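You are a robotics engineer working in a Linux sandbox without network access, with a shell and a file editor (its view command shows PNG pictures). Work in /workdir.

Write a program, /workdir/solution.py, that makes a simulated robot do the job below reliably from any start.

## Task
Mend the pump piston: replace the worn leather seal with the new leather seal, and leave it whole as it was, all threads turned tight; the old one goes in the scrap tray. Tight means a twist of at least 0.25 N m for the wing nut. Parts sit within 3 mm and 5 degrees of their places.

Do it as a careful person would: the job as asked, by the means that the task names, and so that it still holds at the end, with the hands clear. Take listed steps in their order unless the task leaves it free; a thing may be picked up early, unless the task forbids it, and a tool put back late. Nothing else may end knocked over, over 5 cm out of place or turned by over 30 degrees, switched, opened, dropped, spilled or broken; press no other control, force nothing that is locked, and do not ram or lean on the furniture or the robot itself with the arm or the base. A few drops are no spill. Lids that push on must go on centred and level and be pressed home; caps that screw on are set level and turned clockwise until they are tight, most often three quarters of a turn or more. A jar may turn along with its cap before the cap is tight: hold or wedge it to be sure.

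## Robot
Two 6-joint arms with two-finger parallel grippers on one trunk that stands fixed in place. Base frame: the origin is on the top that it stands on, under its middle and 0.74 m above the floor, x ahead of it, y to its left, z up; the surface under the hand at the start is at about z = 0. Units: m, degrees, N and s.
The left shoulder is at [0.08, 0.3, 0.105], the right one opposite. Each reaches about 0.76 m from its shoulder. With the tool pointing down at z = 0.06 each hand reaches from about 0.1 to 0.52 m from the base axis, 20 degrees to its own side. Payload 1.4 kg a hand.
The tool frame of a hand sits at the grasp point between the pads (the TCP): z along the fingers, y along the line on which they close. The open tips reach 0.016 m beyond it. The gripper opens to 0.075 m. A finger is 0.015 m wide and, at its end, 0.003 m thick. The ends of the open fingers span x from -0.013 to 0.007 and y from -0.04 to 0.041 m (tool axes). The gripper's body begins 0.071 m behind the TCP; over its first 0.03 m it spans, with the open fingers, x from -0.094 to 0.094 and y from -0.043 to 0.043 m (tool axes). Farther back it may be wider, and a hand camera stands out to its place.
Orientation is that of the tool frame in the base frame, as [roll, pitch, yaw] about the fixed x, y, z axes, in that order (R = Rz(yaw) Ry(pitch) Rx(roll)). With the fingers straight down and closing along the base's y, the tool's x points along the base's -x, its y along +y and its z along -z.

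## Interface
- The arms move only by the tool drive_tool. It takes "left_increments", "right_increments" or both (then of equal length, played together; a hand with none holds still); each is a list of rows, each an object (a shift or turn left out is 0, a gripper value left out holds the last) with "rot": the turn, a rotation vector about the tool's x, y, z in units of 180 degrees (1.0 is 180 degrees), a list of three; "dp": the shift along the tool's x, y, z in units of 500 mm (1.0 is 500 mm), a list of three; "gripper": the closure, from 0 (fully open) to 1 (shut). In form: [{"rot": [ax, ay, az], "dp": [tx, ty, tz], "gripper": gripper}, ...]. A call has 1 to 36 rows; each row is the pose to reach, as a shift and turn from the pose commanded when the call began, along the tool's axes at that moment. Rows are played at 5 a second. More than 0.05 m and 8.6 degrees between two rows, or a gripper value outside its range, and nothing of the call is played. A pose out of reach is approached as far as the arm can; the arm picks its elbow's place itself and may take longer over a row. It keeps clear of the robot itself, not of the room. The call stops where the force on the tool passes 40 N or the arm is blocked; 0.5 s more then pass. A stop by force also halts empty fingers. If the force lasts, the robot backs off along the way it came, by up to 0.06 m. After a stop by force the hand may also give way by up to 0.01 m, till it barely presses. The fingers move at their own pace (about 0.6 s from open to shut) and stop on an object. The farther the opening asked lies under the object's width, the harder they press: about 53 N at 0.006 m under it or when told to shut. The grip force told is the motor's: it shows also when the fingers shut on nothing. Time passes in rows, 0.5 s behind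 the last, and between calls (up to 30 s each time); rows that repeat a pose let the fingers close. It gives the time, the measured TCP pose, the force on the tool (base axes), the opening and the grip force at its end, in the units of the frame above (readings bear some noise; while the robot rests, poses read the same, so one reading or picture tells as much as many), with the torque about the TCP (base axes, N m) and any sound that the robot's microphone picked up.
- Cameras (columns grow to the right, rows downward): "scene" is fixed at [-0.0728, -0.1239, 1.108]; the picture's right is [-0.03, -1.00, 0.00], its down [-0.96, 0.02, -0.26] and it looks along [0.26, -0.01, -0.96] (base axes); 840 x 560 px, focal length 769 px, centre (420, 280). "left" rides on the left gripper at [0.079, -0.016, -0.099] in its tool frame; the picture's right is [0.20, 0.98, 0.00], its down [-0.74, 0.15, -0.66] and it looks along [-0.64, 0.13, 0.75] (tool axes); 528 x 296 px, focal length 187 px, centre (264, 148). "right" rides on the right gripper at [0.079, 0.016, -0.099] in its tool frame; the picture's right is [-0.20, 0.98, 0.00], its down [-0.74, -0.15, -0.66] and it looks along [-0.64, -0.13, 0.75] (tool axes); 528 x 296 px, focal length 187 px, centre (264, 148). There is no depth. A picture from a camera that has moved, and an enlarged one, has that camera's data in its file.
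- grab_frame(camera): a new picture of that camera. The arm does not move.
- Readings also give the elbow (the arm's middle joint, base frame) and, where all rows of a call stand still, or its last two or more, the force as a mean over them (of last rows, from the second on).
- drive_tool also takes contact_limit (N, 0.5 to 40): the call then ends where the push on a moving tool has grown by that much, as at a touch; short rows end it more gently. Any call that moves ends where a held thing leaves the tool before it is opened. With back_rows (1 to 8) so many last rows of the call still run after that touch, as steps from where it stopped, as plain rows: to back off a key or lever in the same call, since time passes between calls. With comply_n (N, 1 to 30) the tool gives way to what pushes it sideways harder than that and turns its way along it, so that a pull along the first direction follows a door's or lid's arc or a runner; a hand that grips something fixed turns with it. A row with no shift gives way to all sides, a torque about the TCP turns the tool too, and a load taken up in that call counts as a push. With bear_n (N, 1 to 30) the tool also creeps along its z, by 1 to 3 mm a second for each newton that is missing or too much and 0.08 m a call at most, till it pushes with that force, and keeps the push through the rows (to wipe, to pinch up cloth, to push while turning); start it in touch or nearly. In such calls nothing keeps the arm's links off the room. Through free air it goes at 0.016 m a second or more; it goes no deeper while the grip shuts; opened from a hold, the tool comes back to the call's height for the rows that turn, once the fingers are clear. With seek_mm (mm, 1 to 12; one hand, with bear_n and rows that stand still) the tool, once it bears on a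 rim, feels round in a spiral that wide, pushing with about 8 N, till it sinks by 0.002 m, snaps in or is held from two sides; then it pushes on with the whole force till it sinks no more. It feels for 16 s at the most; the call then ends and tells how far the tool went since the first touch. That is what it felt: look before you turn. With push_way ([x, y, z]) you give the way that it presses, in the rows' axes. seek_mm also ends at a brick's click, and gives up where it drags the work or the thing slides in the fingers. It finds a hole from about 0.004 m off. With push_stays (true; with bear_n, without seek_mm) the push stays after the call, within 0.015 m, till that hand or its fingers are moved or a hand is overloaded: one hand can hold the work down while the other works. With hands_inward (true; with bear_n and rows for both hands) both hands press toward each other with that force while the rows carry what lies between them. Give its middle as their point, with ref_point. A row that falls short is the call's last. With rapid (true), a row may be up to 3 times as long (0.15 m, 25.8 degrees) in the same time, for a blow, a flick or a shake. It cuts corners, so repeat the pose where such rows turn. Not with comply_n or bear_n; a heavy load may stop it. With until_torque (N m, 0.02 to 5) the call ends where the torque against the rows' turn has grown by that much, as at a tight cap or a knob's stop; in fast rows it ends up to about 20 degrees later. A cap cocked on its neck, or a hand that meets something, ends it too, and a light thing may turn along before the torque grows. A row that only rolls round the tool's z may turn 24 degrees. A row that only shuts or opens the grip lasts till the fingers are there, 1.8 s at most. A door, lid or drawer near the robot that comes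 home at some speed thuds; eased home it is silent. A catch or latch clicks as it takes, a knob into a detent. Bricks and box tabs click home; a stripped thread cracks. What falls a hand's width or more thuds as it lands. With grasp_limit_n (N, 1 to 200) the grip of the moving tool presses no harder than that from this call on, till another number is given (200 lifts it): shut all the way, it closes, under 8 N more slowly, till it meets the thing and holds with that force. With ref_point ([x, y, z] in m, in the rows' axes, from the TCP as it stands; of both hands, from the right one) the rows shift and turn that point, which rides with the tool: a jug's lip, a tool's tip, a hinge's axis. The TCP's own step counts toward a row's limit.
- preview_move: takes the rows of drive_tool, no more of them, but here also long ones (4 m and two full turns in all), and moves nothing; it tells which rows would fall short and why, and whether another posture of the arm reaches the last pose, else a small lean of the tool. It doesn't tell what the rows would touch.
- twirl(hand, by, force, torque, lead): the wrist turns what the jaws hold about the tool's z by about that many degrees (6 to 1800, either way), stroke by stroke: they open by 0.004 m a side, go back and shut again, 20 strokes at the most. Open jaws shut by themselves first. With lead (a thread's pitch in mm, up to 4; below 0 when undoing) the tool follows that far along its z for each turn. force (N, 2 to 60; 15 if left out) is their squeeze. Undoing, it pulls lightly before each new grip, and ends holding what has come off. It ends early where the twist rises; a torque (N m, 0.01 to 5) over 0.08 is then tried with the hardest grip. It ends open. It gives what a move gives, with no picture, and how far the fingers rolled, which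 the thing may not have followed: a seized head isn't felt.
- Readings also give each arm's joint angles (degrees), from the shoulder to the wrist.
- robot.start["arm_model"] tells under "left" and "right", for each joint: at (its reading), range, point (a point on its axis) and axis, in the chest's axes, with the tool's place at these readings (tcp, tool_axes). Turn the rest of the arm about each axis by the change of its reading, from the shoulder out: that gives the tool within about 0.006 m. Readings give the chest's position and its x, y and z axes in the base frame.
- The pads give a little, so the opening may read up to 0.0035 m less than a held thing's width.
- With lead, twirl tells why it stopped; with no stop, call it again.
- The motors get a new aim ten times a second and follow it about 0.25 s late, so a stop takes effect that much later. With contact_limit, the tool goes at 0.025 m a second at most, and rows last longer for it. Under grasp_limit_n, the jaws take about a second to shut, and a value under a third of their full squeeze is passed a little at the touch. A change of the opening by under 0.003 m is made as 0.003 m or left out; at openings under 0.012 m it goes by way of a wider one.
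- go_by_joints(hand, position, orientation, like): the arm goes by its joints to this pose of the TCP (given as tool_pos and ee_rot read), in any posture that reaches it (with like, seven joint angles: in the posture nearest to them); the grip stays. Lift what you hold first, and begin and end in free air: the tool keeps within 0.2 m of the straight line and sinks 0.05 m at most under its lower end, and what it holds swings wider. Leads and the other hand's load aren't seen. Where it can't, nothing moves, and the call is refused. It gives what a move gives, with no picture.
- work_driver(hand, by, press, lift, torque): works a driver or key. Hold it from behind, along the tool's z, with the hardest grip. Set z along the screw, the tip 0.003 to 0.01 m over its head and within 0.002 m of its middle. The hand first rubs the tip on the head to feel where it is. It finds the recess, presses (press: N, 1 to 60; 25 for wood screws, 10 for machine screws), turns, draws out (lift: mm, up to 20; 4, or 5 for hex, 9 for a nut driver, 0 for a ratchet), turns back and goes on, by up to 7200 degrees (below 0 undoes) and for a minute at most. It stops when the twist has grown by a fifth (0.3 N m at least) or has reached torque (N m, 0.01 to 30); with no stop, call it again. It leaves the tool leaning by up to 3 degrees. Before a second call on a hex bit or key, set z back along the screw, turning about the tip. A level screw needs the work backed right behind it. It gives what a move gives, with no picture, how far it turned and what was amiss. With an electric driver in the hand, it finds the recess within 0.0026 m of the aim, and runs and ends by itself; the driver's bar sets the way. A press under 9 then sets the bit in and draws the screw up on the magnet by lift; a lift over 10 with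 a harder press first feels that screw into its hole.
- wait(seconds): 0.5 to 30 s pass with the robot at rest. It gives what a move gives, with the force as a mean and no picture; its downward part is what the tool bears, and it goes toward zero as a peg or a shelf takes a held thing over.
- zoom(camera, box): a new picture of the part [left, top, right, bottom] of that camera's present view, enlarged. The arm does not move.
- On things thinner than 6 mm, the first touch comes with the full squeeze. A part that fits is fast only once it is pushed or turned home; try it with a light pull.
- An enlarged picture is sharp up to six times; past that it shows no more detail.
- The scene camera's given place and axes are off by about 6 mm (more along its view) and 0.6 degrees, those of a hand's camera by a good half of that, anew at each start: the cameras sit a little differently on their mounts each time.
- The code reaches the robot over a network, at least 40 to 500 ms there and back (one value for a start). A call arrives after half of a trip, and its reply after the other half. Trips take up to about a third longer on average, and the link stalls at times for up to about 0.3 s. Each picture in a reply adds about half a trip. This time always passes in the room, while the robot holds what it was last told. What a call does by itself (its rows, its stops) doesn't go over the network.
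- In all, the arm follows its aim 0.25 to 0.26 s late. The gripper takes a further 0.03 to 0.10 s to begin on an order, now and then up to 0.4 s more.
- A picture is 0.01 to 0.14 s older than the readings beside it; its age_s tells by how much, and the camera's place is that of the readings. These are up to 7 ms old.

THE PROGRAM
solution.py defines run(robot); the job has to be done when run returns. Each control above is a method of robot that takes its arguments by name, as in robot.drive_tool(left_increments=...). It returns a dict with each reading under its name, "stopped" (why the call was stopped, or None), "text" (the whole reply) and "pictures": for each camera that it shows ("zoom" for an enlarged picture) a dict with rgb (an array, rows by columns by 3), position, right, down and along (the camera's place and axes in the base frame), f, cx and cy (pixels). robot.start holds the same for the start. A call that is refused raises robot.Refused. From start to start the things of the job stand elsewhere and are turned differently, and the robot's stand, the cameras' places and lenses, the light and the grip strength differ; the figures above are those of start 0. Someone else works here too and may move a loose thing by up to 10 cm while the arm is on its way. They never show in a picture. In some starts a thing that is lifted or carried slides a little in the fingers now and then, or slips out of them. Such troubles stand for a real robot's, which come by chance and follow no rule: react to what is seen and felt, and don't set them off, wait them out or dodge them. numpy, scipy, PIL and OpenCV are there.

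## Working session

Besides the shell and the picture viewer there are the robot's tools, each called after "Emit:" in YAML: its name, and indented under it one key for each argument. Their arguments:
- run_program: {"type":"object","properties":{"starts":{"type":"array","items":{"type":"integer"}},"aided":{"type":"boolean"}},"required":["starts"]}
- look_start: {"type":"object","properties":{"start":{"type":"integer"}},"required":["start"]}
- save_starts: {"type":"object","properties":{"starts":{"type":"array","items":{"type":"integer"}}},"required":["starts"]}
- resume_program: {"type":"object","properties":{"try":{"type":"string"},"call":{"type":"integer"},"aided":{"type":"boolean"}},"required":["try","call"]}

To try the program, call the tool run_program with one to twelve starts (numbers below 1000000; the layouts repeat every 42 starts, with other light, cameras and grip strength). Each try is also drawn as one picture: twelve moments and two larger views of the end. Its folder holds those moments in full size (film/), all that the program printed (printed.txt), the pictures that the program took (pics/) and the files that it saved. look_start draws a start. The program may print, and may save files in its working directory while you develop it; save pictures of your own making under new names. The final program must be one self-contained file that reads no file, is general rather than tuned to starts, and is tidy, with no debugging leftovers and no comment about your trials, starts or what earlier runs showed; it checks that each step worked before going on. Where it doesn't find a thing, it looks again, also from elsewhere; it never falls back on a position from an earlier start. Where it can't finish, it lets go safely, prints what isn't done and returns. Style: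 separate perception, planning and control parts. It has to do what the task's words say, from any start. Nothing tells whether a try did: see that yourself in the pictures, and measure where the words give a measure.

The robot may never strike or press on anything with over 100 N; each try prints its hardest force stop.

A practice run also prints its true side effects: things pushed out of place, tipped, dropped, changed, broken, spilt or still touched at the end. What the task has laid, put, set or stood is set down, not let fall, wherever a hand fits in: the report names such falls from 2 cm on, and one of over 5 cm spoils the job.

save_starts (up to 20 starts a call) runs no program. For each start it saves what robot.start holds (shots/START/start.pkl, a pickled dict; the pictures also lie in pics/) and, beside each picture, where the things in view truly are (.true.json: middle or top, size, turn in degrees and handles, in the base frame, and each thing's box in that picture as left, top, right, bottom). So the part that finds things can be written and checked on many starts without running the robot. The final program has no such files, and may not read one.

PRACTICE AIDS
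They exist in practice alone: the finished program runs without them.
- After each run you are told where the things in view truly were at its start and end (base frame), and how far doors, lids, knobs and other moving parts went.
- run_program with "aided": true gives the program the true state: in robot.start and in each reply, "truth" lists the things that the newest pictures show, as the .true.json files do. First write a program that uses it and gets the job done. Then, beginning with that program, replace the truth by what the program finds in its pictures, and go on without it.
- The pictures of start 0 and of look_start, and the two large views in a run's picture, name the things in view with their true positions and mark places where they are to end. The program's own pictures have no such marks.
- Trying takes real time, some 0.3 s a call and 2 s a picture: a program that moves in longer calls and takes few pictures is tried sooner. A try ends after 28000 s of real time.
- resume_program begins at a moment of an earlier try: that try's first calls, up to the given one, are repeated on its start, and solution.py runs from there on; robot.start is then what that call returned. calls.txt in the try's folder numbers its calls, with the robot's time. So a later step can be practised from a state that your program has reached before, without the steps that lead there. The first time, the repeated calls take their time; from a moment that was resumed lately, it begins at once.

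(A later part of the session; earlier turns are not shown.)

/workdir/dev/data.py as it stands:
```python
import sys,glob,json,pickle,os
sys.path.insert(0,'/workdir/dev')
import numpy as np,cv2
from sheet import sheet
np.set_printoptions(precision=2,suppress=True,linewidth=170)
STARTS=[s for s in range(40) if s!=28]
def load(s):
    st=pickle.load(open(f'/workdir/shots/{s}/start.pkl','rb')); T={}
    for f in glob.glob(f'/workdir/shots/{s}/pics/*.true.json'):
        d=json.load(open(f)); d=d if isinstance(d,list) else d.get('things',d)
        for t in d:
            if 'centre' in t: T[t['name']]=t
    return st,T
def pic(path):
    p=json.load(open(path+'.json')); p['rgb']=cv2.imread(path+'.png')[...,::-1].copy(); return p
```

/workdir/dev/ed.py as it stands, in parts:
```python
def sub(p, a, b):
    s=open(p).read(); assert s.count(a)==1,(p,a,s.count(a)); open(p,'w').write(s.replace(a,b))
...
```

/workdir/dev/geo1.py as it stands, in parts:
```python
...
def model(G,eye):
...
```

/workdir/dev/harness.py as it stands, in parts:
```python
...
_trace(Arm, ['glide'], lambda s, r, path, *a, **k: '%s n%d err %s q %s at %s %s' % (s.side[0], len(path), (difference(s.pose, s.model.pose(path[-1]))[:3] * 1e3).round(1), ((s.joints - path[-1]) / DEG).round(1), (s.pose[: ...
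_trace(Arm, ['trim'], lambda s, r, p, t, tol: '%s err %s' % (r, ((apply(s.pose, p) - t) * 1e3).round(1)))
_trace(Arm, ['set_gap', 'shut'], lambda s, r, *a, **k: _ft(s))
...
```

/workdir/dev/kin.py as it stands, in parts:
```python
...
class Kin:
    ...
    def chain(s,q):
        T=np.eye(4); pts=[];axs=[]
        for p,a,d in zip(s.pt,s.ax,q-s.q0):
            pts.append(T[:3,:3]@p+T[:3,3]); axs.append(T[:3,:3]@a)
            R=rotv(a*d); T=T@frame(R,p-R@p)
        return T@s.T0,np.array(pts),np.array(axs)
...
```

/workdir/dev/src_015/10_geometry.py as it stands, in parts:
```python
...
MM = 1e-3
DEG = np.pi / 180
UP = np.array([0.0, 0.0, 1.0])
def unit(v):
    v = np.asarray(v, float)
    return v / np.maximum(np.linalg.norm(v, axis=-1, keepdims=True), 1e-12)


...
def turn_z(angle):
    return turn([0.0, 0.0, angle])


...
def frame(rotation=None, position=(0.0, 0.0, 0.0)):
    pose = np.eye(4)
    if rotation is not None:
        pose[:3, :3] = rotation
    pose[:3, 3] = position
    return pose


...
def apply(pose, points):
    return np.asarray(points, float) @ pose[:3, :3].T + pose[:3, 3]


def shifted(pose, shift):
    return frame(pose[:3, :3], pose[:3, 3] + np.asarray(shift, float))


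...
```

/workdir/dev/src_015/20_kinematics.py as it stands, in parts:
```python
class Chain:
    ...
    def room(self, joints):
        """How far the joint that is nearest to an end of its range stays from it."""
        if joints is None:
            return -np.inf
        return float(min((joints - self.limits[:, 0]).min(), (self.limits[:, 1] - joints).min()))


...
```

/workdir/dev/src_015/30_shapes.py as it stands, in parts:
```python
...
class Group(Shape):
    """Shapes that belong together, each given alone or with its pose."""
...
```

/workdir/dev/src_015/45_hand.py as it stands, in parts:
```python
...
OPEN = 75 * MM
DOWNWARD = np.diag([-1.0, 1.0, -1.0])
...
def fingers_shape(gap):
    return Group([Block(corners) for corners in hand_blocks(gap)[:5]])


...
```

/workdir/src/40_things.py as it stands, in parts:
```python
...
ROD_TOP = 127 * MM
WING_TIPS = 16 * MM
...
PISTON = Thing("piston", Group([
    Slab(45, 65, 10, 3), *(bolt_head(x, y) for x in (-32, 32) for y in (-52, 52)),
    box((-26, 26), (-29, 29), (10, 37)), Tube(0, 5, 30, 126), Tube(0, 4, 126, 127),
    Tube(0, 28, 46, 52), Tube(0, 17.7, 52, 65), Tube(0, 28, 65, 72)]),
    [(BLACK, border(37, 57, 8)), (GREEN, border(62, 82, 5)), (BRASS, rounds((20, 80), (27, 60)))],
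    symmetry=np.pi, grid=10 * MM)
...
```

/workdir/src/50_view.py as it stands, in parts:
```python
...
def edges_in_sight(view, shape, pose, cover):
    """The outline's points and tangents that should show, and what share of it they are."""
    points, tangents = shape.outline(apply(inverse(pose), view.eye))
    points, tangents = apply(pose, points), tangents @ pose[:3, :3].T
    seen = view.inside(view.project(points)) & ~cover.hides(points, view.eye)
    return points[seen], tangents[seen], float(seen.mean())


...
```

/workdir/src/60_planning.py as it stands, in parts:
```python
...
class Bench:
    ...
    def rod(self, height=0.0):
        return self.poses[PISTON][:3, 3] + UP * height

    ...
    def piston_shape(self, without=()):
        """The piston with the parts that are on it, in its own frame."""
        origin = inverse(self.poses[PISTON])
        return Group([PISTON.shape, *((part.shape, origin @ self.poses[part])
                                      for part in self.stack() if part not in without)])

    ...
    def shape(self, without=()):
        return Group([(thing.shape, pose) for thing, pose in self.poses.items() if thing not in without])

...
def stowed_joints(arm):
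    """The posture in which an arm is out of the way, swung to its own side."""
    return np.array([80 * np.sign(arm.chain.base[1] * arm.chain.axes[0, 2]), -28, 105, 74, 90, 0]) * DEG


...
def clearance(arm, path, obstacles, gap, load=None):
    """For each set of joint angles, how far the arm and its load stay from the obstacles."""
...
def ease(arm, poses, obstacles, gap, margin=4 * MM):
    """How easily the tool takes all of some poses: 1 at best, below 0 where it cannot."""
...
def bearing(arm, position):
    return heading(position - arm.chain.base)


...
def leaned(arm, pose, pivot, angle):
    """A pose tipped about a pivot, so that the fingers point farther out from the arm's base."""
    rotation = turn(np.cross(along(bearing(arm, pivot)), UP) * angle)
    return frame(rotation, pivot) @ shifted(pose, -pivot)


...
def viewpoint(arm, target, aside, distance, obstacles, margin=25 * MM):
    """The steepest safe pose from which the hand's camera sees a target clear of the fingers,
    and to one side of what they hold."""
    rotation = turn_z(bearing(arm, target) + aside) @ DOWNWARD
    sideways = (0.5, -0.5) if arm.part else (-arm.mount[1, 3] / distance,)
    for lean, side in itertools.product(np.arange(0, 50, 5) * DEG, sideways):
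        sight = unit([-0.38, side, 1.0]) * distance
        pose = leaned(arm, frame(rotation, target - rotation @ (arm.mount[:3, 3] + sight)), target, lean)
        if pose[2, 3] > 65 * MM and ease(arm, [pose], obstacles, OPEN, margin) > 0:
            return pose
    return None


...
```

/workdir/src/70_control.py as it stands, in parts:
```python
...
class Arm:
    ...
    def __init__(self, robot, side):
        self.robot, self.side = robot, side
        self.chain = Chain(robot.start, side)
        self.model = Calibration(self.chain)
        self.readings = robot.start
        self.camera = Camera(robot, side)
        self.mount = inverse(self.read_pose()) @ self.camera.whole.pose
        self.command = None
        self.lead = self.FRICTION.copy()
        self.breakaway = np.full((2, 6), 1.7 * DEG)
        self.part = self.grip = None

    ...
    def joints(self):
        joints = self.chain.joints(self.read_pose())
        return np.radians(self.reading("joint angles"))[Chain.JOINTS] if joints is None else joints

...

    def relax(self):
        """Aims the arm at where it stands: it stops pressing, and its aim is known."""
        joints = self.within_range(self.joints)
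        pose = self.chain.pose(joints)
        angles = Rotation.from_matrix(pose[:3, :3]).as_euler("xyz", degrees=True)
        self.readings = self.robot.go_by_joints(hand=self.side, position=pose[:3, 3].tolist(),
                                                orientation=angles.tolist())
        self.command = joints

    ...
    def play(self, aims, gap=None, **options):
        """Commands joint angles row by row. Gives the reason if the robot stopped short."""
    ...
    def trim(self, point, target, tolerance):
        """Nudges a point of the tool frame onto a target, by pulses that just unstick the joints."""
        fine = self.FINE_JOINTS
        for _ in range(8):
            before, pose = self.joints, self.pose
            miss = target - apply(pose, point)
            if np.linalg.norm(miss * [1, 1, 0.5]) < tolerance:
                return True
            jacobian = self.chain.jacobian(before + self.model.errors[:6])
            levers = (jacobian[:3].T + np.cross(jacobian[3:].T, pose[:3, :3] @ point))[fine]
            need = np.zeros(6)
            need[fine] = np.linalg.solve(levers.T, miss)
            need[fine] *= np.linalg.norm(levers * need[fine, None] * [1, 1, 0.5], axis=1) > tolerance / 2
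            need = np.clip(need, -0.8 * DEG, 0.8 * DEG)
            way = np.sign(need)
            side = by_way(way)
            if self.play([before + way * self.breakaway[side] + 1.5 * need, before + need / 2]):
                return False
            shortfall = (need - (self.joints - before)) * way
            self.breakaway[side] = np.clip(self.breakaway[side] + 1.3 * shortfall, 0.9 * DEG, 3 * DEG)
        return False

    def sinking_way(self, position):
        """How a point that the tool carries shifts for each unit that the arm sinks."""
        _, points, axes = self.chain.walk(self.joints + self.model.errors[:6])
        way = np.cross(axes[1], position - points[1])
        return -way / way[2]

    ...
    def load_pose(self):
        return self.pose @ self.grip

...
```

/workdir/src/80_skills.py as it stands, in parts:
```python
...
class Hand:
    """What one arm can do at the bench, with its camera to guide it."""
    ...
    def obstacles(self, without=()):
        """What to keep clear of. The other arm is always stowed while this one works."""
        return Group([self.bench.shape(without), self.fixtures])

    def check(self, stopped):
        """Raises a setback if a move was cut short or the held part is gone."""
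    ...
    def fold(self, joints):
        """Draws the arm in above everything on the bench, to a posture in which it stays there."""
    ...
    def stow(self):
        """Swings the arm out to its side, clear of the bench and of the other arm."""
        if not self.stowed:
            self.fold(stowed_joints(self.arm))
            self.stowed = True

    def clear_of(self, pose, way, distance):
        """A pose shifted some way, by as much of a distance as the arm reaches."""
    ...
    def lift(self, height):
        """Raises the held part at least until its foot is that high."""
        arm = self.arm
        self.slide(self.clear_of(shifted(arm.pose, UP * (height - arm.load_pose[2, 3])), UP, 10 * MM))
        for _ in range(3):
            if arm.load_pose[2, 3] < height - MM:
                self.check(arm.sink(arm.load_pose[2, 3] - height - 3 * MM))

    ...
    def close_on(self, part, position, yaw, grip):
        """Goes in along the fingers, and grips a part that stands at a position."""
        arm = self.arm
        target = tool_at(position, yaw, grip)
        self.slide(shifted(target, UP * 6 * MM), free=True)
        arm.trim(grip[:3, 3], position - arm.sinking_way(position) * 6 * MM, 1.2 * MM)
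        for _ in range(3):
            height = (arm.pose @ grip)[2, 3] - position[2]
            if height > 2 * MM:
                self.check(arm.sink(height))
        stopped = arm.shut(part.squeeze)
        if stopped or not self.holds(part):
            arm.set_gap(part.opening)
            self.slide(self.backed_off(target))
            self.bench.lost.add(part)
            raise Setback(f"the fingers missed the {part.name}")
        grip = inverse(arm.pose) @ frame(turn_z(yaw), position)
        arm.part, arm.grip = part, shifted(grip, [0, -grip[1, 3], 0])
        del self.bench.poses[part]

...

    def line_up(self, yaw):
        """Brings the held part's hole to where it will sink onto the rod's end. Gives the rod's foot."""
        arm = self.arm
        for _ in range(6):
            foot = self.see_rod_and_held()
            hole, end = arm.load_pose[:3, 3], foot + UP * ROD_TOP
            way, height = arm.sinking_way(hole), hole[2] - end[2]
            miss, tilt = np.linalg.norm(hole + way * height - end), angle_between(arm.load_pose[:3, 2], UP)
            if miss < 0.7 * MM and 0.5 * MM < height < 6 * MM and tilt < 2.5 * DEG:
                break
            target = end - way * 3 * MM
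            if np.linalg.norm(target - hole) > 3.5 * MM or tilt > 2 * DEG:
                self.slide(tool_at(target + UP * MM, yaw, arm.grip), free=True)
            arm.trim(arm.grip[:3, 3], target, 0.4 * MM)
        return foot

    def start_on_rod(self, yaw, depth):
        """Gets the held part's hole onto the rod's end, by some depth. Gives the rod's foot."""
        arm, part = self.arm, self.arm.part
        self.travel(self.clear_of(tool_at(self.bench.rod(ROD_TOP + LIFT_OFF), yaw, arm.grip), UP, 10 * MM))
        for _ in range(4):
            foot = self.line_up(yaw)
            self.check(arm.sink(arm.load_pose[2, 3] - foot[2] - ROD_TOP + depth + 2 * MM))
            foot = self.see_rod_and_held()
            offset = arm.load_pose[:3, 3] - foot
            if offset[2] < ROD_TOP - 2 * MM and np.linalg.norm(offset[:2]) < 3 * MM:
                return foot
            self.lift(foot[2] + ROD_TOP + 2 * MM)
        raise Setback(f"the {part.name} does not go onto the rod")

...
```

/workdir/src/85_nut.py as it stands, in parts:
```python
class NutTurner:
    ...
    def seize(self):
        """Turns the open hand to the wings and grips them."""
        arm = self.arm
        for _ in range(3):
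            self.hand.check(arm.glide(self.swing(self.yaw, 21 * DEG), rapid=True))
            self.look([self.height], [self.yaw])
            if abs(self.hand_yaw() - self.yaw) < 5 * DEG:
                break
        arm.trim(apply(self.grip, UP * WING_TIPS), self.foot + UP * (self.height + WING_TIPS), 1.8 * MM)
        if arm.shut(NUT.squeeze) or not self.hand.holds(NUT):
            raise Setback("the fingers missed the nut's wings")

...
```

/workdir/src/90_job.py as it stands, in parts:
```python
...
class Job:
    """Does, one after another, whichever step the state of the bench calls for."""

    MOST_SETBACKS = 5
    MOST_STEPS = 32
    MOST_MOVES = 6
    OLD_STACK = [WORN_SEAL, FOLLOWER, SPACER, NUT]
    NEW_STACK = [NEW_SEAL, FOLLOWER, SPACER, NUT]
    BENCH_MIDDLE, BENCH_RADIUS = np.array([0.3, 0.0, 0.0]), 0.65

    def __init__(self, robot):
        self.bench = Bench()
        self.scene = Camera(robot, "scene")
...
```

```bash
cd /workdir/dev && cat > t.py <<'E'
from lib import *
class R: 
    Refused=Exception
for s in (26,):
    st,T=load(s); r=R(); r.start=st
    job=Job(r); b=job.bench
    p=T['piston body']
    b.poses[PISTON]=frame(turn_z(np.radians(p['yaw']+90)),p['centre'][:2]+[0])
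    for part in Job.OLD_STACK: b.poses[part]=shifted(b.poses[PISTON],UP*part.seat)
    arm=job.hands[1].arm; target=b.rod(60*MM); print(arm.chain.base, arm.mount[:3,3])
    for a,d in [(0,270),(0,220),(45,250),(85,220),(-85,220),(110,220)]:
        rotation = turn_z(bearing(arm, target) + a*DEG) @ DOWNWARD
        for lean in (-20,-10,0,10,20,30):
            sight = unit([-0.38, -arm.mount[1, 3] / (d*MM), 1.0]) * d*MM
            pose = leaned(arm, frame(rotation, target - rotation @ (arm.mount[:3, 3] + sight)), target, lean*DEG)
            j=arm.model.joints(pose)
            if j is None: print(a,d,lean,'none'); continue
            print(a,d,lean,(pose[:3,3]*1e3).round(),(j/DEG).round(),'room %.0f'%(arm.chain.room(j)/DEG),'bench %.0f fix %.0f'%(clearance(arm,[j],b.shape(),OPEN)[0]*1e3,clearance(arm,[j],job.hands[1].fixtures,OPEN)[0]*1e3))
E
python t.py
```

```text
[ 0.06 -0.3   0.06] [ 0.08  0.02 -0.1 ]
0 270 -20 [ 244. -216.  209.] [ 25.  13.  77. 110.  90.  -0.] room -22 bench 54 fix 43
0 270 -10 [ 220. -227.  213.] [ 25.  -0.  87. 103.  90.  -0.] room -15 bench 58 fix 47
0 270 0 [ 195. -238.  213.] [ 25. -14.  96.  98.  90.  -0.] room -10 bench 54 fix 43
0 270 10 [ 172. -249.  207.] [ 25. -27. 105.  93.  90.  -0.] room -5 bench 55 fix 32
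0 270 20 [ 149. -260.  198.] [ 24. -42. 113.  89.  90.  -1.] room -1 bench 59 fix 14
0 270 30 [ 128. -269.  184.] [ 23. -56. 120.  86.  89.  -2.] room 2 bench 61 fix -10
0 220 -20 [ 244. -215.  159.] [25. 12. 90. 98. 90. -0.] room -10 bench 22 fix 44
0 220 -10 [ 228. -223.  164.] [25. -0. 99. 92. 90. -0.] room -4 bench 19 fix 47
0 220 0 [ 211. -231.  166.] [ 25. -13. 106.  86.  90.  -0.] room 2 bench 18 fix 44
0 220 10 [ 195. -238.  164.] [ 25. -26. 114.  81.  90.  -0.] room 7 bench 19 fix 34
0 220 20 [ 179. -246.  160.] [ 24. -39. 122.  77.  90.  -1.] room 11 bench 25 fix 18
0 220 30 [ 163. -253.  152.] [ 24. -53. 129.  74.  90.  -1.] room 14 bench 29 fix -6
45 250 -20 [ 250. -220.  188.] [ 30.  11.  84. 105.  88. -41.] room -17 bench 45 fix 45
45 250 -10 [ 229. -230.  193.] [ 31.  -2.  93.  99.  89. -40.] room -11 bench 45 fix 47
45 250 0 [ 208. -239.  194.] [ 32. -15. 102.  93.  90. -38.] room -5 bench 39 fix 42
45 250 10 [ 187. -249.  191.] [ 35. -28. 110.  89.  92. -35.] room -1 bench 38 fix 31
45 250 20 [ 167. -259.  184.] [ 40. -42. 118.  85.  95. -31.] room 3 bench 43 fix 13
45 250 30 [ 148. -267.  173.] [ 57. -55. 124.  85. 105. -16.] room 3 bench 41 fix -9
85 220 -20 [ 243. -213.  159.] [ 35.   4.  96. 100.  87. -76.] room -12 bench 23 fix 47
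85 220 -10 [ 227. -221.  164.] [ 37.  -8. 104.  94.  88. -74.] room -6 bench 20 fix 46
85 220 0 [ 211. -229.  166.] [ 40. -20. 112.  88.  90. -70.] room -0 bench 25 fix 39
85 220 10 [ 194. -236.  164.] [ 45. -33. 119.  84.  93. -65.] room 4 bench 22 fix 26
85 220 20 [ 178. -244.  160.] [ 55. -45. 126.  81. 100. -56.] room 7 bench 22 fix 9
85 220 30 [ 163. -251.  152.] [ 78. -55. 132.  83. 113. -36.] room 5 bench 20 fix -9
-85 220 -20 [ 242. -216.  160.] [ 15.   4.  96. 100.  93.  76.] room -12 bench 24 fix 47
-85 220 -10 [ 226. -224.  164.] [ 13.  -8. 104.  94.  92.  73.] room -6 bench 21 fix 46
-85 220 0 [ 210. -231.  166.] [ 10. -20. 112.  89.  90.  70.] room -1 bench 24 fix 39
-85 220 10 [ 193. -239.  164.] [  5. -33. 119.  84.  87.  65.] room 4 bench 18 fix 26
-85 220 20 [ 177. -247.  159.] [ -6. -45. 127.  81.  80.  56.] room 7 bench 21 fix 8
-85 220 30 [ 162. -254.  151.] [-30. -55. 133.  84.  66.  34.] room 4 bench 21 fix -9
110 220 -20 [ 243. -213.  159.] [  35.    1.   98.  101.   87. -101.] room -13 bench 19 fix 47
110 220 -10 [ 227. -221.  164.] [ 37. -12. 106.  95.  88. -98.] room -7 bench 17 fix 44
110 220 0 [ 210. -228.  166.] [ 41. -24. 114.  90.  90. -94.] room -2 bench 18 fix 35
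110 220 10 [ 193. -236.  164.] [ 47. -37. 122.  86.  94. -88.] room 2 bench 19 fix 21
110 220 20 [ 177. -244.  160.] [ 61. -49. 128.  84. 102. -76.] room 4 bench 22 fix 2
110 220 30 [ 162. -251.  152.] [ 93. -56. 134.  89. 118. -45.] room -1 bench 23 fix -11
```

View /workdir/shots/26/pics/000_scene.png

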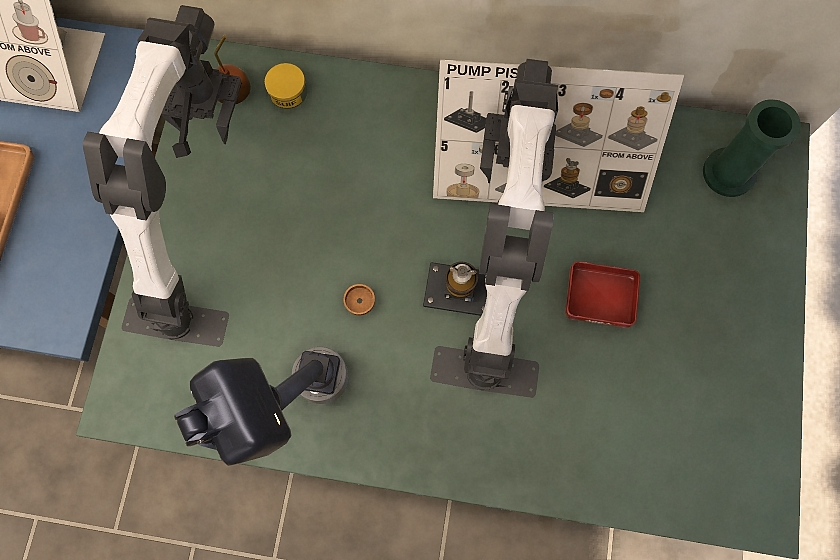

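```bash
cd /workdir/dev && cat > t.py <<'E'
from lib import *
import time
class R: 
    Refused=Exception
def viewpoint2(arm, target, aside, distance, obstacles, margin=25 * MM):
    rotation = turn_z(bearing(arm, target) + aside) @ DOWNWARD
    between = -arm.mount[1, 3] / distance
    places = [(0.38, 0.5), (0.38, -0.5)]
    if not arm.part: places = [(0.38, between), (0.55, between), *places]
    for (ahead, side), lean in itertools.product(places, np.arange(0, 50, 5) * DEG):
        sight = unit([-ahead, side, 1.0]) * distance
        pose = leaned(arm, frame(rotation, target - rotation @ (arm.mount[:3, 3] + sight)), target, lean)
        if pose[2, 3] > 65 * MM and ease(arm, [pose], obstacles, OPEN, margin) > 0:
            eye=(pose@arm.mount)
            v=arm.camera.whole; v=copy.copy(v); v.pose=eye
            seen=edges_in_sight(v,b.piston_shape(),b.poses[PISTON],Group([(fingers_shape(OPEN),pose)]))[2]
            return '%d/%.1f/%.1f/%.2f'%(round(lean/DEG),ahead,side,seen)
    return None
for s in (0,4,26,12,5,1,21):
    st,T=load(s); r=R(); r.start=st
    job=Job(r); b=job.bench
    p=T['piston body']
    b.poses[PISTON]=frame(turn_z(np.radians(p['yaw']+90)),p['centre'][:2]+[0])
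    for part in Job.OLD_STACK: b.poses[part]=shifted(b.poses[PISTON],UP*part.seat)
    out=[]
    for h in job.hands:
        if np.linalg.norm((b.rod()-h.arm.chain.base)[:2])>0.47: continue
        ok=[viewpoint(h.arm,b.rod(60*MM),a*DEG,d*MM,h.obstacles()) is not None for a,d in Hand.CALIBRATION_VIEWS]
        t=time.time()
        ok2=[viewpoint2(h.arm,b.rod(60*MM),a*DEG,d*MM,h.obstacles()) for a,d in Hand.CALIBRATION_VIEWS]
        print(s,h.arm.side,''.join('x' if o else '.' for o in ok), ' '.join(o if o else '.' for o in ok2),'%.1f'%(time.time()-t))
E
python t.py
```

```text
0 right .x..xx.... 10/0.4/0.5/0.94 15/0.4/-0.1/0.97 0/0.4/0.5/0.91 . 10/0.4/-0.1/1.00 20/0.4/-0.1/0.97 15/0.4/0.5/0.93 15/0.4/-0.5/1.00 0/0.4/0.5/0.89 0/0.4/0.5/0.93 0.5
4 right .xx.x..... 10/0.4/0.5/0.94 10/0.4/-0.1/0.99 5/0.4/-0.1/0.97 . 10/0.4/-0.1/0.99 15/0.6/-0.1/1.00 15/0.4/0.5/0.94 20/0.4/0.5/0.94 0/0.4/0.5/0.91 0/0.4/0.5/0.90 0.5
26 right .......... 10/0.4/0.5/0.94 5/0.4/0.5/0.92 0/0.4/0.5/0.90 . 10/0.4/0.5/0.93 0/0.4/0.5/0.93 20/0.4/0.5/0.93 20/0.4/-0.5/0.99 0/0.4/0.5/0.89 . 0.5
12 right xx..xxxx.. 15/0.4/-0.1/1.00 10/0.4/-0.1/0.98 0/0.4/0.5/0.90 . 5/0.4/-0.1/1.00 20/0.4/-0.1/0.98 20/0.4/-0.1/1.00 20/0.4/-0.1/1.00 0/0.4/0.5/0.89 0/0.4/0.5/0.92 0.4
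5 left xx..xxxx.. 15/0.4/0.1/0.99 10/0.4/0.1/1.00 0/0.4/-0.5/0.93 10/0.4/0.5/0.99 10/0.4/0.1/0.95 25/0.4/0.1/0.94 15/0.4/0.1/1.00 15/0.4/0.1/1.00 0/0.4/-0.5/0.93 10/0.4/-0.5/0.89 0.5
5 right xx..xxxx.. 15/0.4/-0.1/0.99 10/0.4/-0.1/1.00 15/0.4/0.5/0.93 45/0.6/-0.1/0.86 10/0.4/-0.1/1.00 25/0.4/-0.1/0.94 15/0.4/-0.1/1.00 15/0.4/-0.1/1.00 . 0/0.4/0.5/0.93 0.4
1 left xx..xxxx.. 15/0.4/0.1/1.00 10/0.4/0.1/1.00 0/0.4/-0.5/0.92 5/0.4/0.5/1.00 10/0.4/0.1/0.97 20/0.4/0.1/0.96 15/0.4/0.1/1.00 15/0.4/0.1/1.00 0/0.4/-0.5/0.93 35/0.4/0.5/0.94 0.5
1 right xx..xxxx.. 20/0.4/-0.1/0.99 15/0.4/-0.1/0.95 40/0.4/0.5/0.92 45/0.6/-0.1/0.86 15/0.4/-0.1/1.00 25/0.4/-0.1/0.94 20/0.4/-0.1/1.00 20/0.4/-0.1/1.00 40/0.4/-0.5/0.95 0/0.4/0.5/0.93 0.4
21 left xx..xxxx.. 10/0.4/0.1/1.00 10/0.4/0.1/1.00 0/0.4/-0.5/0.91 5/0.4/0.5/1.00 5/0.4/0.1/0.98 20/0.4/0.1/0.98 15/0.4/0.1/1.00 15/0.4/0.1/1.00 0/0.4/-0.5/0.92 0/0.4/-0.5/0.89 0.6
```

```bash
cd /workdir && cat dev/ed.py && python - <<'E'
import sys; sys.path.insert(0,'dev')
from ed import *
sub('src/60_planning.py','''    """The steepest safe pose from which the hand's camera sees a target clear of the fingers,
    and to one side of what they hold."""
    rotation = turn_z(bearing(arm, target) + aside) @ DOWNWARD
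    sideways = (0.5, -0.5) if arm.part else (-arm.mount[1, 3] / distance,)
    for lean, side in itertools.product(np.arange(0, 50, 5) * DEG, sideways):
''','''    """The steepest safe pose from which the hand's camera sees a target: straight below the
    fingers if they are empty and there is room for that, else to one side of them."""
    rotation = turn_z(bearing(arm, target) + aside) @ DOWNWARD
    leans = np.arange(0, 50, 5) * DEG
    straight = [] if arm.part else [(lean, -arm.mount[1, 3] / distance) for lean in leans]
    for lean, side in [*straight, *itertools.product(leans, (0.5, -0.5))]:
''')
sub('src/80_skills.py','''            self.fold(stowed_joints(self.arm))
            self.stowed = True
''','''            self.fold(stowed_joints(self.arm))
            self.stowed = True
            self.arm.forget_command()
''')
sub('src/70_control.py','''    def relax(self):
''','''    def forget_command(self):
        """The robot resets both arms' aims when either is stopped; the next move sets this one anew."""
        self.command = None

    def relax(self):
''')
sub('src/70_control.py','''                self.command = None
                return stopped or''','''                self.forget_command()
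                return stopped or''')
sub('src/70_control.py','''0.9 * DEG, 3 * DEG)
        return False
''','''0.9 * DEG, 3 * DEG)
        return np.linalg.norm((target - apply(self.pose, point)) * [1, 1, 0.5]) < tolerance
''')
sub('src/80_skills.py','''            if miss < 0.7 * MM and 0.5 * MM < height < 6 * MM and tilt < 2.5 * DEG:
                break
''','''            if miss < 0.7 * MM and 0.5 * MM < height < 6 * MM and tilt < 2.5 * DEG or self.is_on_rod(foot):
                break
''')
sub('src/80_skills.py','''            offset = arm.load_pose[:3, 3] - foot
            if offset[2] < ROD_TOP - 2 * MM and np.linalg.norm(offset[:2]) < 3 * MM:
                return foot
            self.lift(''','''            if self.is_on_rod(foot):
                return foot
            arm.relax()
            self.lift(''')
sub('src/80_skills.py','''    def line_up(self, yaw):
''','''    def is_on_rod(self, foot):
        """Whether the rod, whose foot is given, has entered the held part's hole."""
        offset = self.arm.load_pose[:3, 3] - foot
        return offset[2] < ROD_TOP - 2 * MM and np.linalg.norm(offset[:2]) < 3 * MM

    def line_up(self, yaw):
''')
E
grep -c "trim False" runs/019_*/log.txt; grep -c "trim True" runs/019_*/log.txt | tr '\n' ' '; grep -h "trim False" runs/019_start{2,3,4,11,13,14,15,16,17,19,20}/log.txt | sed 's/  */ /g' | awk '{printf "%s %s %s %s %s | ", $6,$7,$8,$9,$10} END {print ""}' | cut -c1-2500
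```

```text
def sub(p, a, b):
    s=open(p).read(); assert s.count(a)==1,(p,a,s.count(a)); open(p,'w').write(s.replace(a,b))
def between(p, a, b, new):
    s=open(p).read(); i=s.index(a); j=s.index(b,i) if b else len(s); open(p,'w').write(s[:i]+new+s[j:])
runs/019_start11/log.txt:3
runs/019_start13/log.txt:0
runs/019_start14/log.txt:0
runs/019_start15/log.txt:1
runs/019_start16/log.txt:2
runs/019_start17/log.txt:0
runs/019_start18/log.txt:34
runs/019_start19/log.txt:0
runs/019_start2/log.txt:0
runs/019_start20/log.txt:0
runs/019_start3/log.txt:0
runs/019_start4/log.txt:0
runs/019_start11/log.txt:36 runs/019_start13/log.txt:36 runs/019_start14/log.txt:39 runs/019_start15/log.txt:40 runs/019_start16/log.txt:34 runs/019_start17/log.txt:40 runs/019_start18/log.txt:38 runs/019_start19/log.txt:38 runs/019_start2/log.txt:42 runs/019_start20/log.txt:39 runs/019_start3/log.txt:38 runs/019_start4/log.txt:37 [-0.1 0. -0.3]   | [-0.7 0.1 -1.1]   | [-0.2 0.5 -0.1]   | [0.5 0.6 0.2]   | [ 0.6 -0.3 0.2]  | [-0.2 0.6 -0.3]   | 
```

```bash
cd /workdir && python - <<'E'
import sys; sys.path.insert(0,'dev')
from ed import *
sub('src/70_control.py','''            if np.linalg.norm(miss * [1, 1, 0.5]) < tolerance:
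                return True
''','''            if np.linalg.norm(miss * [1, 1, 0.5]) < tolerance:
                break
''')
sub('src/70_control.py','''            if self.play([before + way * self.breakaway[side] + 1.5 * need, before + need / 2]):
                return False
''','''            stopped = self.play([before + way * self.breakaway[side] + 1.5 * need, before + need / 2])
            if stopped:
                return stopped
''')
sub('src/70_control.py','''        return np.linalg.norm((target - apply(self.pose, point)) * [1, 1, 0.5]) < tolerance
''','''        return None
''')
sub('src/80_skills.py','''        arm.trim(grip[:3, 3], position - arm.sinking_way(position) * 6 * MM, 1.2 * MM)
''','''        self.check(arm.trim(grip[:3, 3], position - arm.sinking_way(position) * 6 * MM, 1.2 * MM))
''')
sub('src/80_skills.py','''            arm.trim(arm.grip[:3, 3], target, 0.4 * MM)
''','''            self.check(arm.trim(arm.grip[:3, 3], target, 0.4 * MM))
''')
sub('src/85_nut.py','''        arm.trim(apply(self.grip, UP * WING_TIPS), self.foot + UP * (self.height + WING_TIPS), 1.8 * MM)
''','''        wings = self.foot + UP * (self.height + WING_TIPS)
        self.hand.check(arm.trim(apply(self.grip, UP * WING_TIPS), wings, 1.8 * MM))
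''')
sub('dev/harness.py',"""'%s err %s' % (r, ((apply""","""'%s err %s' % (np.linalg.norm((apply(s.pose, p) - t) * [1, 1, .5]) < tol, ((apply""")
sub('src/90_job.py','MOST_SETBACKS = 5','MOST_SETBACKS = 7')
sub('src/90_job.py','MOST_STEPS = 32','MOST_STEPS = 40')
E
./build.sh dev/harness.py
```

```text
2150 solution.py
```

Emit:
run_program:
  starts: [21,22,23,24,25,26,27,29,30,31,32,33]

```text
start 21: the program ran to its end; ended at 672 s after 384 calls; force stops 0; side effects: none; picture: runs/020_start21/film.png
truly, at the start (base frame, m): piston body middle [0.31, 0.17, 0.059], turned -90.0 degrees; new leather seal middle [0.413, 0.133, 0.009], turned 151.0 degrees; follower middle [0.31, 0.17, 0.089], turned -90.0 degrees; spacer middle [0.31, 0.17, 0.108], turned -90.0 degrees; wing nut middle [0.31, 0.17, 0.126], turned -90.0 degrees; worn leather seal middle [0.31, 0.17, 0.081], turned -90.0 degrees; scrap tray top [0.34, -0.1, 0.004], turned -90.0 degrees; scrap tray middle [0.34, -0.1, 0.015], turned -90.0 degrees; pump barrel middle [0.64, -0.33, 0.108], turned -90.0 degrees; leaflet middle [0.619, 0.037, 0.133], turned -87.0 degrees; tallow tin middle [0.68, 0.59, 0.023], turned -80.0 degrees
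truly, at the end (base frame, m): piston body middle [0.31, 0.17, 0.059], turned -90.0 degrees; new leather seal middle [0.31, 0.17, 0.08], turned 105.0 degrees; follower middle [0.31, 0.17, 0.089], turned -100.0 degrees; spacer middle [0.31, 0.17, 0.108], turned -74.0 degrees; wing nut middle [0.31, 0.17, 0.126], turned -101.0 degrees; worn leather seal middle [0.338, -0.097, 0.013], turned 176.0 degrees; scrap tray top [0.34, -0.1, 0.004], turned -90.0 degrees
Setback: something is in the way of the worn seal
Done: the new seal is fitted, the wing nut is tight and the worn seal lies in the tray.

start 22: the program ran to its end; ended at 582 s after 310 calls; force stops 0; side effects: none; picture: runs/020_start22/film.png
truly, at the start (base frame, m): piston body middle [0.21, -0.18, 0.059], turned -90.0 degrees; new leather seal middle [0.26, 0.076, 0.009], turned -69.0 degrees; follower middle [0.21, -0.18, 0.089], turned -90.0 degrees; spacer middle [0.21, -0.18, 0.108], turned -90.0 degrees; wing nut middle [0.21, -0.18, 0.126], turned -90.0 degrees; worn leather seal middle [0.21, -0.18, 0.081], turned -90.0 degrees; scrap tray top [0.24, -0.45, 0.004], turned -90.0 degrees; leaflet middle [0.528, -0.277, 0.133], turned -89.0 degrees; bench oiler middle [0.57, 0.36, 0.086], turned -60.0 degrees; tallow tin middle [0.58, 0.24, 0.023], turned -80.0 degrees; scrap tray middle [0.24, -0.45, 0.015], turned -90.0 degrees; pump barrel middle [0.54, -0.68, 0.108], turned -90.0 degrees
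truly, at the end (base frame, m): piston body middle [0.21, -0.18, 0.059], turned -90.0 degrees; new leather seal middle [0.21, -0.18, 0.08], turned -92.0 degrees; follower middle [0.21, -0.18, 0.089], turned -92.0 degrees; spacer middle [0.21, -0.18, 0.108], turned -90.0 degrees; wing nut middle [0.21, -0.18, 0.126], turned -36.0 degrees; worn leather seal middle [0.241, -0.449, 0.013], turned -128.0 degrees; scrap tray top [0.24, -0.45, 0.004], turned -90.0 degrees; scrap tray middle [0.24, -0.45, 0.015], turned -90.0 degrees
Done: the new seal is fitted, the wing nut is tight and the worn seal lies in the tray.

start 23: the program ran to its end; ended at 726 s after 476 calls; force stops 0; side effects: none; picture: runs/020_start23/film.png
truly, at the start (base frame, m): piston body middle [0.31, 0.07, 0.059], turned -90.0 degrees; new leather seal middle [0.379, 0.173, 0.009], turned -11.0 degrees; follower middle [0.31, 0.07, 0.089], turned -90.0 degrees; spacer middle [0.31, 0.07, 0.108], turned -90.0 degrees; wing nut middle [0.31, 0.07, 0.126], turned -90.0 degrees; worn leather seal middle [0.31, 0.07, 0.081], turned -90.0 degrees; scrap tray top [0.34, -0.2, 0.004], turned -90.0 degrees; scrap tray middle [0.34, -0.2, 0.015], turned -90.0 degrees; leaflet middle [0.562, 0.124, 0.133], turned -92.0 degrees; pump barrel middle [0.64, -0.43, 0.108], turned -90.0 degrees; tallow tin middle [0.68, 0.49, 0.023], turned -80.0 degrees; bench oiler middle [0.67, 0.61, 0.086], turned -60.0 degrees
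truly, at the end (base frame, m): piston body middle [0.31, 0.07, 0.059], turned -90.0 degrees; new leather seal middle [0.31, 0.07, 0.08], turned -77.0 degrees; follower middle [0.31, 0.07, 0.089], turned -90.0 degrees; spacer middle [0.31, 0.07, 0.108], turned -89.0 degrees; wing nut middle [0.31, 0.07, 0.126], turned -122.0 degrees; worn leather seal middle [0.336, -0.2, 0.013], turned -141.0 degrees; scrap tray top [0.34, -0.2, 0.004], turned -90.0 degrees; scrap tray middle [0.34, -0.2, 0.015], turned -90.0 degrees
Done: the new seal is fitted, the wing nut is tight and the worn seal lies in the tray.

start 24: the program ran to its end; ended at 943 s after 528 calls; force stops 0; side effects: none; picture: runs/020_start24/film.png
truly, at the start (base frame, m): piston body middle [0.31, 0.07, 0.059], turned -90.0 degrees; new leather seal middle [0.383, 0.254, 0.009], turned 3.0 degrees; follower middle [0.31, 0.07, 0.089], turned -90.0 degrees; spacer middle [0.31, 0.07, 0.108], turned -90.0 degrees; wing nut middle [0.31, 0.07, 0.126], turned -90.0 degrees; worn leather seal middle [0.31, 0.07, 0.081], turned -90.0 degrees; scrap tray top [0.34, -0.2, 0.004], turned -90.0 degrees; scrap tray middle [0.34, -0.2, 0.015], turned -90.0 degrees; leaflet middle [0.623, 0.144, 0.133], turned -81.0 degrees; pump barrel middle [0.64, -0.43, 0.108], turned -90.0 degrees; tallow tin middle [0.68, 0.49, 0.023], turned -80.0 degrees; bench oiler middle [0.67, 0.61, 0.086], turned -60.0 degrees
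truly, at the end (base frame, m): piston body middle [0.31, 0.07, 0.059], turned -90.0 degrees; new leather seal middle [0.31, 0.07, 0.08], turned -29.0 degrees; follower middle [0.31, 0.07, 0.089], turned -90.0 degrees; spacer middle [0.31, 0.07, 0.108], turned -90.0 degrees; wing nut middle [0.31, 0.07, 0.126], turned -119.0 degrees; worn leather seal middle [0.339, -0.199, 0.013], turned -126.0 degrees; scrap tray top [0.34, -0.2, 0.004], turned -90.0 degrees; scrap tray middle [0.34, -0.2, 0.015], turned -90.0 degrees
Done: the new seal is fitted, the wing nut is tight and the worn seal lies in the tray.

start 25: the program ran to its end; ended at 445 s after 215 calls; force stops 0; side effects: none; picture: runs/020_start25/film.png
truly, at the start (base frame, m): piston body middle [0.31, 0.07, 0.059], turned -90.0 degrees; new leather seal middle [0.408, 0.169, 0.009], turned 175.0 degrees; follower middle [0.31, 0.07, 0.089], turned -90.0 degrees; spacer middle [0.31, 0.07, 0.108], turned -90.0 degrees; wing nut middle [0.31, 0.07, 0.126], turned -90.0 degrees; worn leather seal middle [0.31, 0.07, 0.081], turned -90.0 degrees; scrap tray top [0.34, -0.2, 0.004], turned -90.0 degrees; scrap tray middle [0.34, -0.2, 0.015], turned -90.0 degrees; leaflet middle [0.585, 0.09, 0.133], turned -88.0 degrees; pump barrel middle [0.64, -0.43, 0.108], turned -90.0 degrees; tallow tin middle [0.68, 0.49, 0.023], turned -80.0 degrees; bench oiler middle [0.67, 0.61, 0.086], turned -60.0 degrees
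truly, at the end (base frame, m): piston body middle [0.31, 0.07, 0.059], turned -90.0 degrees; new leather seal middle [0.31, 0.07, 0.081], turned 153.0 degrees; follower middle [0.109, 0.006, 0.013], turned -115.0 degrees; spacer middle [0.306, 0.211, 0.006], turned -67.0 degrees; wing nut middle [0.191, 0.051, 0.012], turned 28.0 degrees; worn leather seal middle [0.338, -0.202, 0.013], turned -134.0 degrees; scrap tray top [0.34, -0.2, 0.004], turned -90.0 degrees; scrap tray middle [0.34, -0.2, 0.015], turned -90.0 degrees
Setback: the left hand has no room for the follower
Setback: no hand can take the follower
Setback: no hand can take the follower
Setback: no hand can take the follower
Setback: no hand can take the follower
Setback: no hand can take the follower
Setback: putting the follower aside does not help
Not done: the follower is not on its seat; the spacer is not on its seat; the wing nut is not on its seat; the wing nut has not been turned tight.

start 26: the program ran to its end; ended at 602 s after 353 calls; force stops 0; side effects: none; picture: runs/020_start26/film.png
truly, at the start (base frame, m): piston body middle [0.21, -0.23, 0.059], turned -90.0 degrees; new leather seal middle [0.157, -0.043, 0.009], turned 71.0 degrees; follower middle [0.21, -0.23, 0.089], turned -90.0 degrees; spacer middle [0.21, -0.23, 0.108], turned -90.0 degrees; wing nut middle [0.21, -0.23, 0.126], turned -90.0 degrees; worn leather seal middle [0.21, -0.23, 0.081], turned -90.0 degrees; scrap tray top [0.24, -0.5, 0.004], turned -90.0 degrees; leaflet middle [0.503, -0.349, 0.133], turned -85.0 degrees; bench oiler middle [0.57, 0.31, 0.086], turned -60.0 degrees; tallow tin middle [0.58, 0.19, 0.023], turned -80.0 degrees; scrap tray middle [0.24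, -0.5, 0.015], turned -90.0 degrees
truly, at the end (base frame, m): new leather seal middle [0.21, -0.23, 0.08], turned 24.0 degrees; follower middle [0.21, -0.23, 0.089], turned -89.0 degrees; spacer middle [0.21, -0.23, 0.108], turned -121.0 degrees; wing nut middle [0.21, -0.23, 0.126], turned -61.0 degrees; worn leather seal middle [0.24, -0.498, 0.013], turned -110.0 degrees; scrap tray middle [0.24, -0.5, 0.015], turned -90.0 degrees; breakfast tray middle [0.185, 0.795, 0.013], turned -90.0 degrees
Done: the new seal is fitted, the wing nut is tight and the worn seal lies in the tray.

start 27: the program ran to its end; ended at 756 s after 438 calls; force stops 0; side effects: none; picture: runs/020_start27/film.png
truly, at the start (base frame, m): piston body middle [0.31, 0.07, 0.059], turned -90.0 degrees; new leather seal middle [0.382, 0.263, 0.009], turned 174.0 degrees; follower middle [0.31, 0.07, 0.089], turned -90.0 degrees; spacer middle [0.31, 0.07, 0.108], turned -90.0 degrees; wing nut middle [0.31, 0.07, 0.126], turned -90.0 degrees; worn leather seal middle [0.31, 0.07, 0.081], turned -90.0 degrees; scrap tray top [0.34, -0.2, 0.004], turned -90.0 degrees; scrap tray middle [0.34, -0.2, 0.015], turned -90.0 degrees; pump barrel middle [0.64, -0.43, 0.108], turned -90.0 degrees; leaflet middle [0.581, -0.051, 0.133], turned -89.0 degrees; tallow tin middle [0.68, 0.49, 0.023], turned -80.0 degrees; bench oiler middle [0.67, 0.61, 0.086], turned -60.0 degrees
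truly, at the end (base frame, m): piston body middle [0.31, 0.07, 0.059], turned -90.0 degrees; new leather seal middle [0.31, 0.07, 0.08], turned 137.0 degrees; follower middle [0.31, 0.07, 0.089], turned -92.0 degrees; spacer middle [0.31, 0.071, 0.108], turned -90.0 degrees; wing nut middle [0.31, 0.07, 0.126], turned -121.0 degrees; worn leather seal middle [0.337, -0.204, 0.013], turned -128.0 degrees; scrap tray top [0.342, -0.204, 0.004], turned -90.0 degrees; scrap tray middle [0.342, -0.204, 0.015], turned -90.0 degrees
Setback: the follower left the fingers
Done: the new seal is fitted, the wing nut is tight and the worn seal lies in the tray.

start 29: the program ran to its end; ended at 748 s after 385 calls; force stops 0; side effects: none; picture: runs/020_start29/film.png
truly, at the start (base frame, m): piston body middle [0.31, 0.17, 0.059], turned -90.0 degrees; new leather seal middle [0.413, 0.155, 0.009], turned -34.0 degrees; follower middle [0.31, 0.17, 0.089], turned -90.0 degrees; spacer middle [0.31, 0.17, 0.108], turned -90.0 degrees; wing nut middle [0.31, 0.17, 0.126], turned -90.0 degrees; worn leather seal middle [0.31, 0.17, 0.081], turned -90.0 degrees; scrap tray top [0.34, -0.1, 0.004], turned -90.0 degrees; scrap tray middle [0.34, -0.1, 0.015], turned -90.0 degrees; leaflet middle [0.626, 0.198, 0.133], turned -95.0 degrees; pump barrel middle [0.64, -0.33, 0.108], turned -90.0 degrees; tallow tin middle [0.68, 0.59, 0.023], turned -80.0 degrees
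truly, at the end (base frame, m): piston body middle [0.31, 0.17, 0.059], turned -90.0 degrees; new leather seal middle [0.31, 0.171, 0.08], turned -100.0 degrees; follower middle [0.31, 0.17, 0.089], turned -91.0 degrees; spacer middle [0.31, 0.171, 0.108], turned -90.0 degrees; wing nut middle [0.31, 0.17, 0.126], turned -109.0 degrees; worn leather seal middle [0.339, -0.099, 0.013], turned 171.0 degrees; scrap tray top [0.341, -0.1, 0.004], turned -90.0 degrees
Setback: something is in the way of the worn seal
Done: the new seal is fitted, the wing nut is tight and the worn seal lies in the tray.

start 30: the program ran to its end; ended at 763 s after 478 calls; force stops 0; side effects: none; picture: runs/020_start30/film.png
truly, at the start (base frame, m): piston body middle [0.31, -0.03, 0.059], turned -90.0 degrees; new leather seal middle [0.3, 0.283, 0.009], turned 108.0 degrees; follower middle [0.31, -0.03, 0.089], turned -90.0 degrees; spacer middle [0.31, -0.03, 0.108], turned -90.0 degrees; wing nut middle [0.31, -0.03, 0.126], turned -90.0 degrees; worn leather seal middle [0.31, -0.03, 0.081], turned -90.0 degrees; scrap tray top [0.34, -0.3, 0.004], turned -90.0 degrees; scrap tray middle [0.34, -0.3, 0.015], turned -90.0 degrees; tallow tin middle [0.68, 0.39, 0.023], turned -80.0 degrees; pump barrel middle [0.64, -0.53, 0.108], turned -90.0 degrees; leaflet middle [0.602, 0.001, 0.133], turned -90.0 degrees; bench oiler middle [0.67, 0.51, 0.086], turned -60.0 degrees
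truly, at the end (base frame, m): piston body middle [0.31, -0.03, 0.059], turned -90.0 degrees; new leather seal middle [0.31, -0.03, 0.08], turned 58.0 degrees; follower middle [0.31, -0.03, 0.089], turned -52.0 degrees; spacer middle [0.31, -0.03, 0.108], turned -59.0 degrees; wing nut middle [0.31, -0.03, 0.126], turned -31.0 degrees; worn leather seal middle [0.338, -0.299, 0.013], turned -136.0 degrees; scrap tray top [0.34, -0.3, 0.004], turned -90.0 degrees; scrap tray middle [0.34, -0.3, 0.015], turned -90.0 degrees
Done: the new seal is fitted, the wing nut is tight and the worn seal lies in the tray.

start 31: the program ran to its end; ended at 599 s after 324 calls; force stops 0; side effects: none; picture: runs/020_start31/film.png
truly, at the start (base frame, m): piston body middle [0.26, -0.18, 0.059], turned -90.0 degrees; new leather seal middle [0.322, -0.057, 0.009], turned -137.0 degrees; follower middle [0.26, -0.18, 0.089], turned -90.0 degrees; spacer middle [0.26, -0.18, 0.108], turned -90.0 degrees; wing nut middle [0.26, -0.18, 0.126], turned -90.0 degrees; worn leather seal middle [0.26, -0.18, 0.081], turned -90.0 degrees; scrap tray top [0.29, -0.45, 0.004], turned -90.0 degrees; leaflet middle [0.537, -0.142, 0.133], turned -96.0 degrees; scrap tray middle [0.29, -0.45, 0.015], turned -90.0 degrees; bench oiler middle [0.62, 0.36, 0.086], turned -60.0 degrees; tallow tin middle [0.63, 0.24, 0.023], turned -80.0 degrees; pump barrel middle [0.59, -0.68, 0.108], turned -90.0 degrees
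truly, at the end (base frame, m): piston body middle [0.26, -0.18, 0.059], turned -90.0 degrees; new leather seal middle [0.26, -0.18, 0.08], turned -134.0 degrees; follower middle [0.26, -0.18, 0.089], turned -90.0 degrees; spacer middle [0.26, -0.18, 0.108], turned -107.0 degrees; wing nut middle [0.26, -0.18, 0.126], turned -46.0 degrees; worn leather seal middle [0.289, -0.451, 0.013], turned -125.0 degrees; scrap tray top [0.29, -0.45, 0.004], turned -90.0 degrees; scrap tray middle [0.29, -0.45, 0.015], turned -90.0 degrees
Done: the new seal is fitted, the wing nut is tight and the worn seal lies in the tray.

start 32: the program ran to its end; ended at 633 s after 357 calls; force stops 0; side effects: none; picture: runs/020_start32/film.png
truly, at the start (base frame, m): piston body middle [0.31, 0.07, 0.059], turned -90.0 degrees; new leather seal middle [0.331, 0.231, 0.009], turned 112.0 degrees; follower middle [0.31, 0.07, 0.089], turned -90.0 degrees; spacer middle [0.31, 0.07, 0.108], turned -90.0 degrees; wing nut middle [0.31, 0.07, 0.126], turned -90.0 degrees; worn leather seal middle [0.31, 0.07, 0.081], turned -90.0 degrees; scrap tray top [0.34, -0.2, 0.004], turned -90.0 degrees; scrap tray middle [0.34, -0.2, 0.015], turned -90.0 degrees; leaflet middle [0.561, 0.192, 0.133], turned -71.0 degrees; pump barrel middle [0.64, -0.43, 0.108], turned -90.0 degrees; bench oiler middle [0.67, 0.61, 0.086], turned -60.0 degrees
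truly, at the end (base frame, m): piston body middle [0.31, 0.07, 0.059], turned -90.0 degrees; new leather seal middle [0.31, 0.07, 0.08], turned 84.0 degrees; follower middle [0.31, 0.07, 0.089], turned -88.0 degrees; spacer middle [0.31, 0.07, 0.108], turned -90.0 degrees; wing nut middle [0.31, 0.07, 0.126], turned -120.0 degrees; worn leather seal middle [0.338, -0.201, 0.013], turned -142.0 degrees; scrap tray top [0.34, -0.2, 0.004], turned -90.0 degrees; scrap tray middle [0.34, -0.2, 0.015], turned -90.0 degrees
Done: the new seal is fitted, the wing nut is tight and the worn seal lies in the tray.

start 33: the program ran to its end; ended at 670 s after 356 calls; force stops 0; side effects: none; picture: runs/020_start33/film.png
truly, at the start (base frame, m): piston body middle [0.26, -0.18, 0.059], turned -90.0 degrees; new leather seal middle [0.142, -0.065, 0.009], turned -108.0 degrees; follower middle [0.26, -0.18, 0.089], turned -90.0 degrees; spacer middle [0.26, -0.18, 0.108], turned -90.0 degrees; wing nut middle [0.26, -0.18, 0.126], turned -90.0 degrees; worn leather seal middle [0.26, -0.18, 0.081], turned -90.0 degrees; scrap tray top [0.29, -0.45, 0.004], turned -90.0 degrees; scrap tray middle [0.29, -0.45, 0.015], turned -90.0 degrees; bench oiler middle [0.62, 0.36, 0.086], turned -60.0 degrees; tallow tin middle [0.63, 0.24, 0.023], turned -80.0 degrees; leaflet middle [0.583, -0.106, 0.133], turned -87.0 degrees; pump barrel middle [0.59, -0.68, 0.108], turned -90.0 degrees
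truly, at the end (base frame, m): piston body middle [0.26, -0.18, 0.059], turned -90.0 degrees; new leather seal middle [0.26, -0.18, 0.08], turned -148.0 degrees; follower middle [0.26, -0.18, 0.089], turned -91.0 degrees; spacer middle [0.26, -0.18, 0.108], turned -91.0 degrees; wing nut middle [0.26, -0.18, 0.126], turned -43.0 degrees; worn leather seal middle [0.291, -0.449, 0.013], turned -126.0 degrees; scrap tray top [0.29, -0.45, 0.004], turned -90.0 degrees; scrap tray middle [0.29, -0.45, 0.015], turned -90.0 degrees
Done: the new seal is fitted, the wing nut is tight and the worn seal lies in the tray.
```

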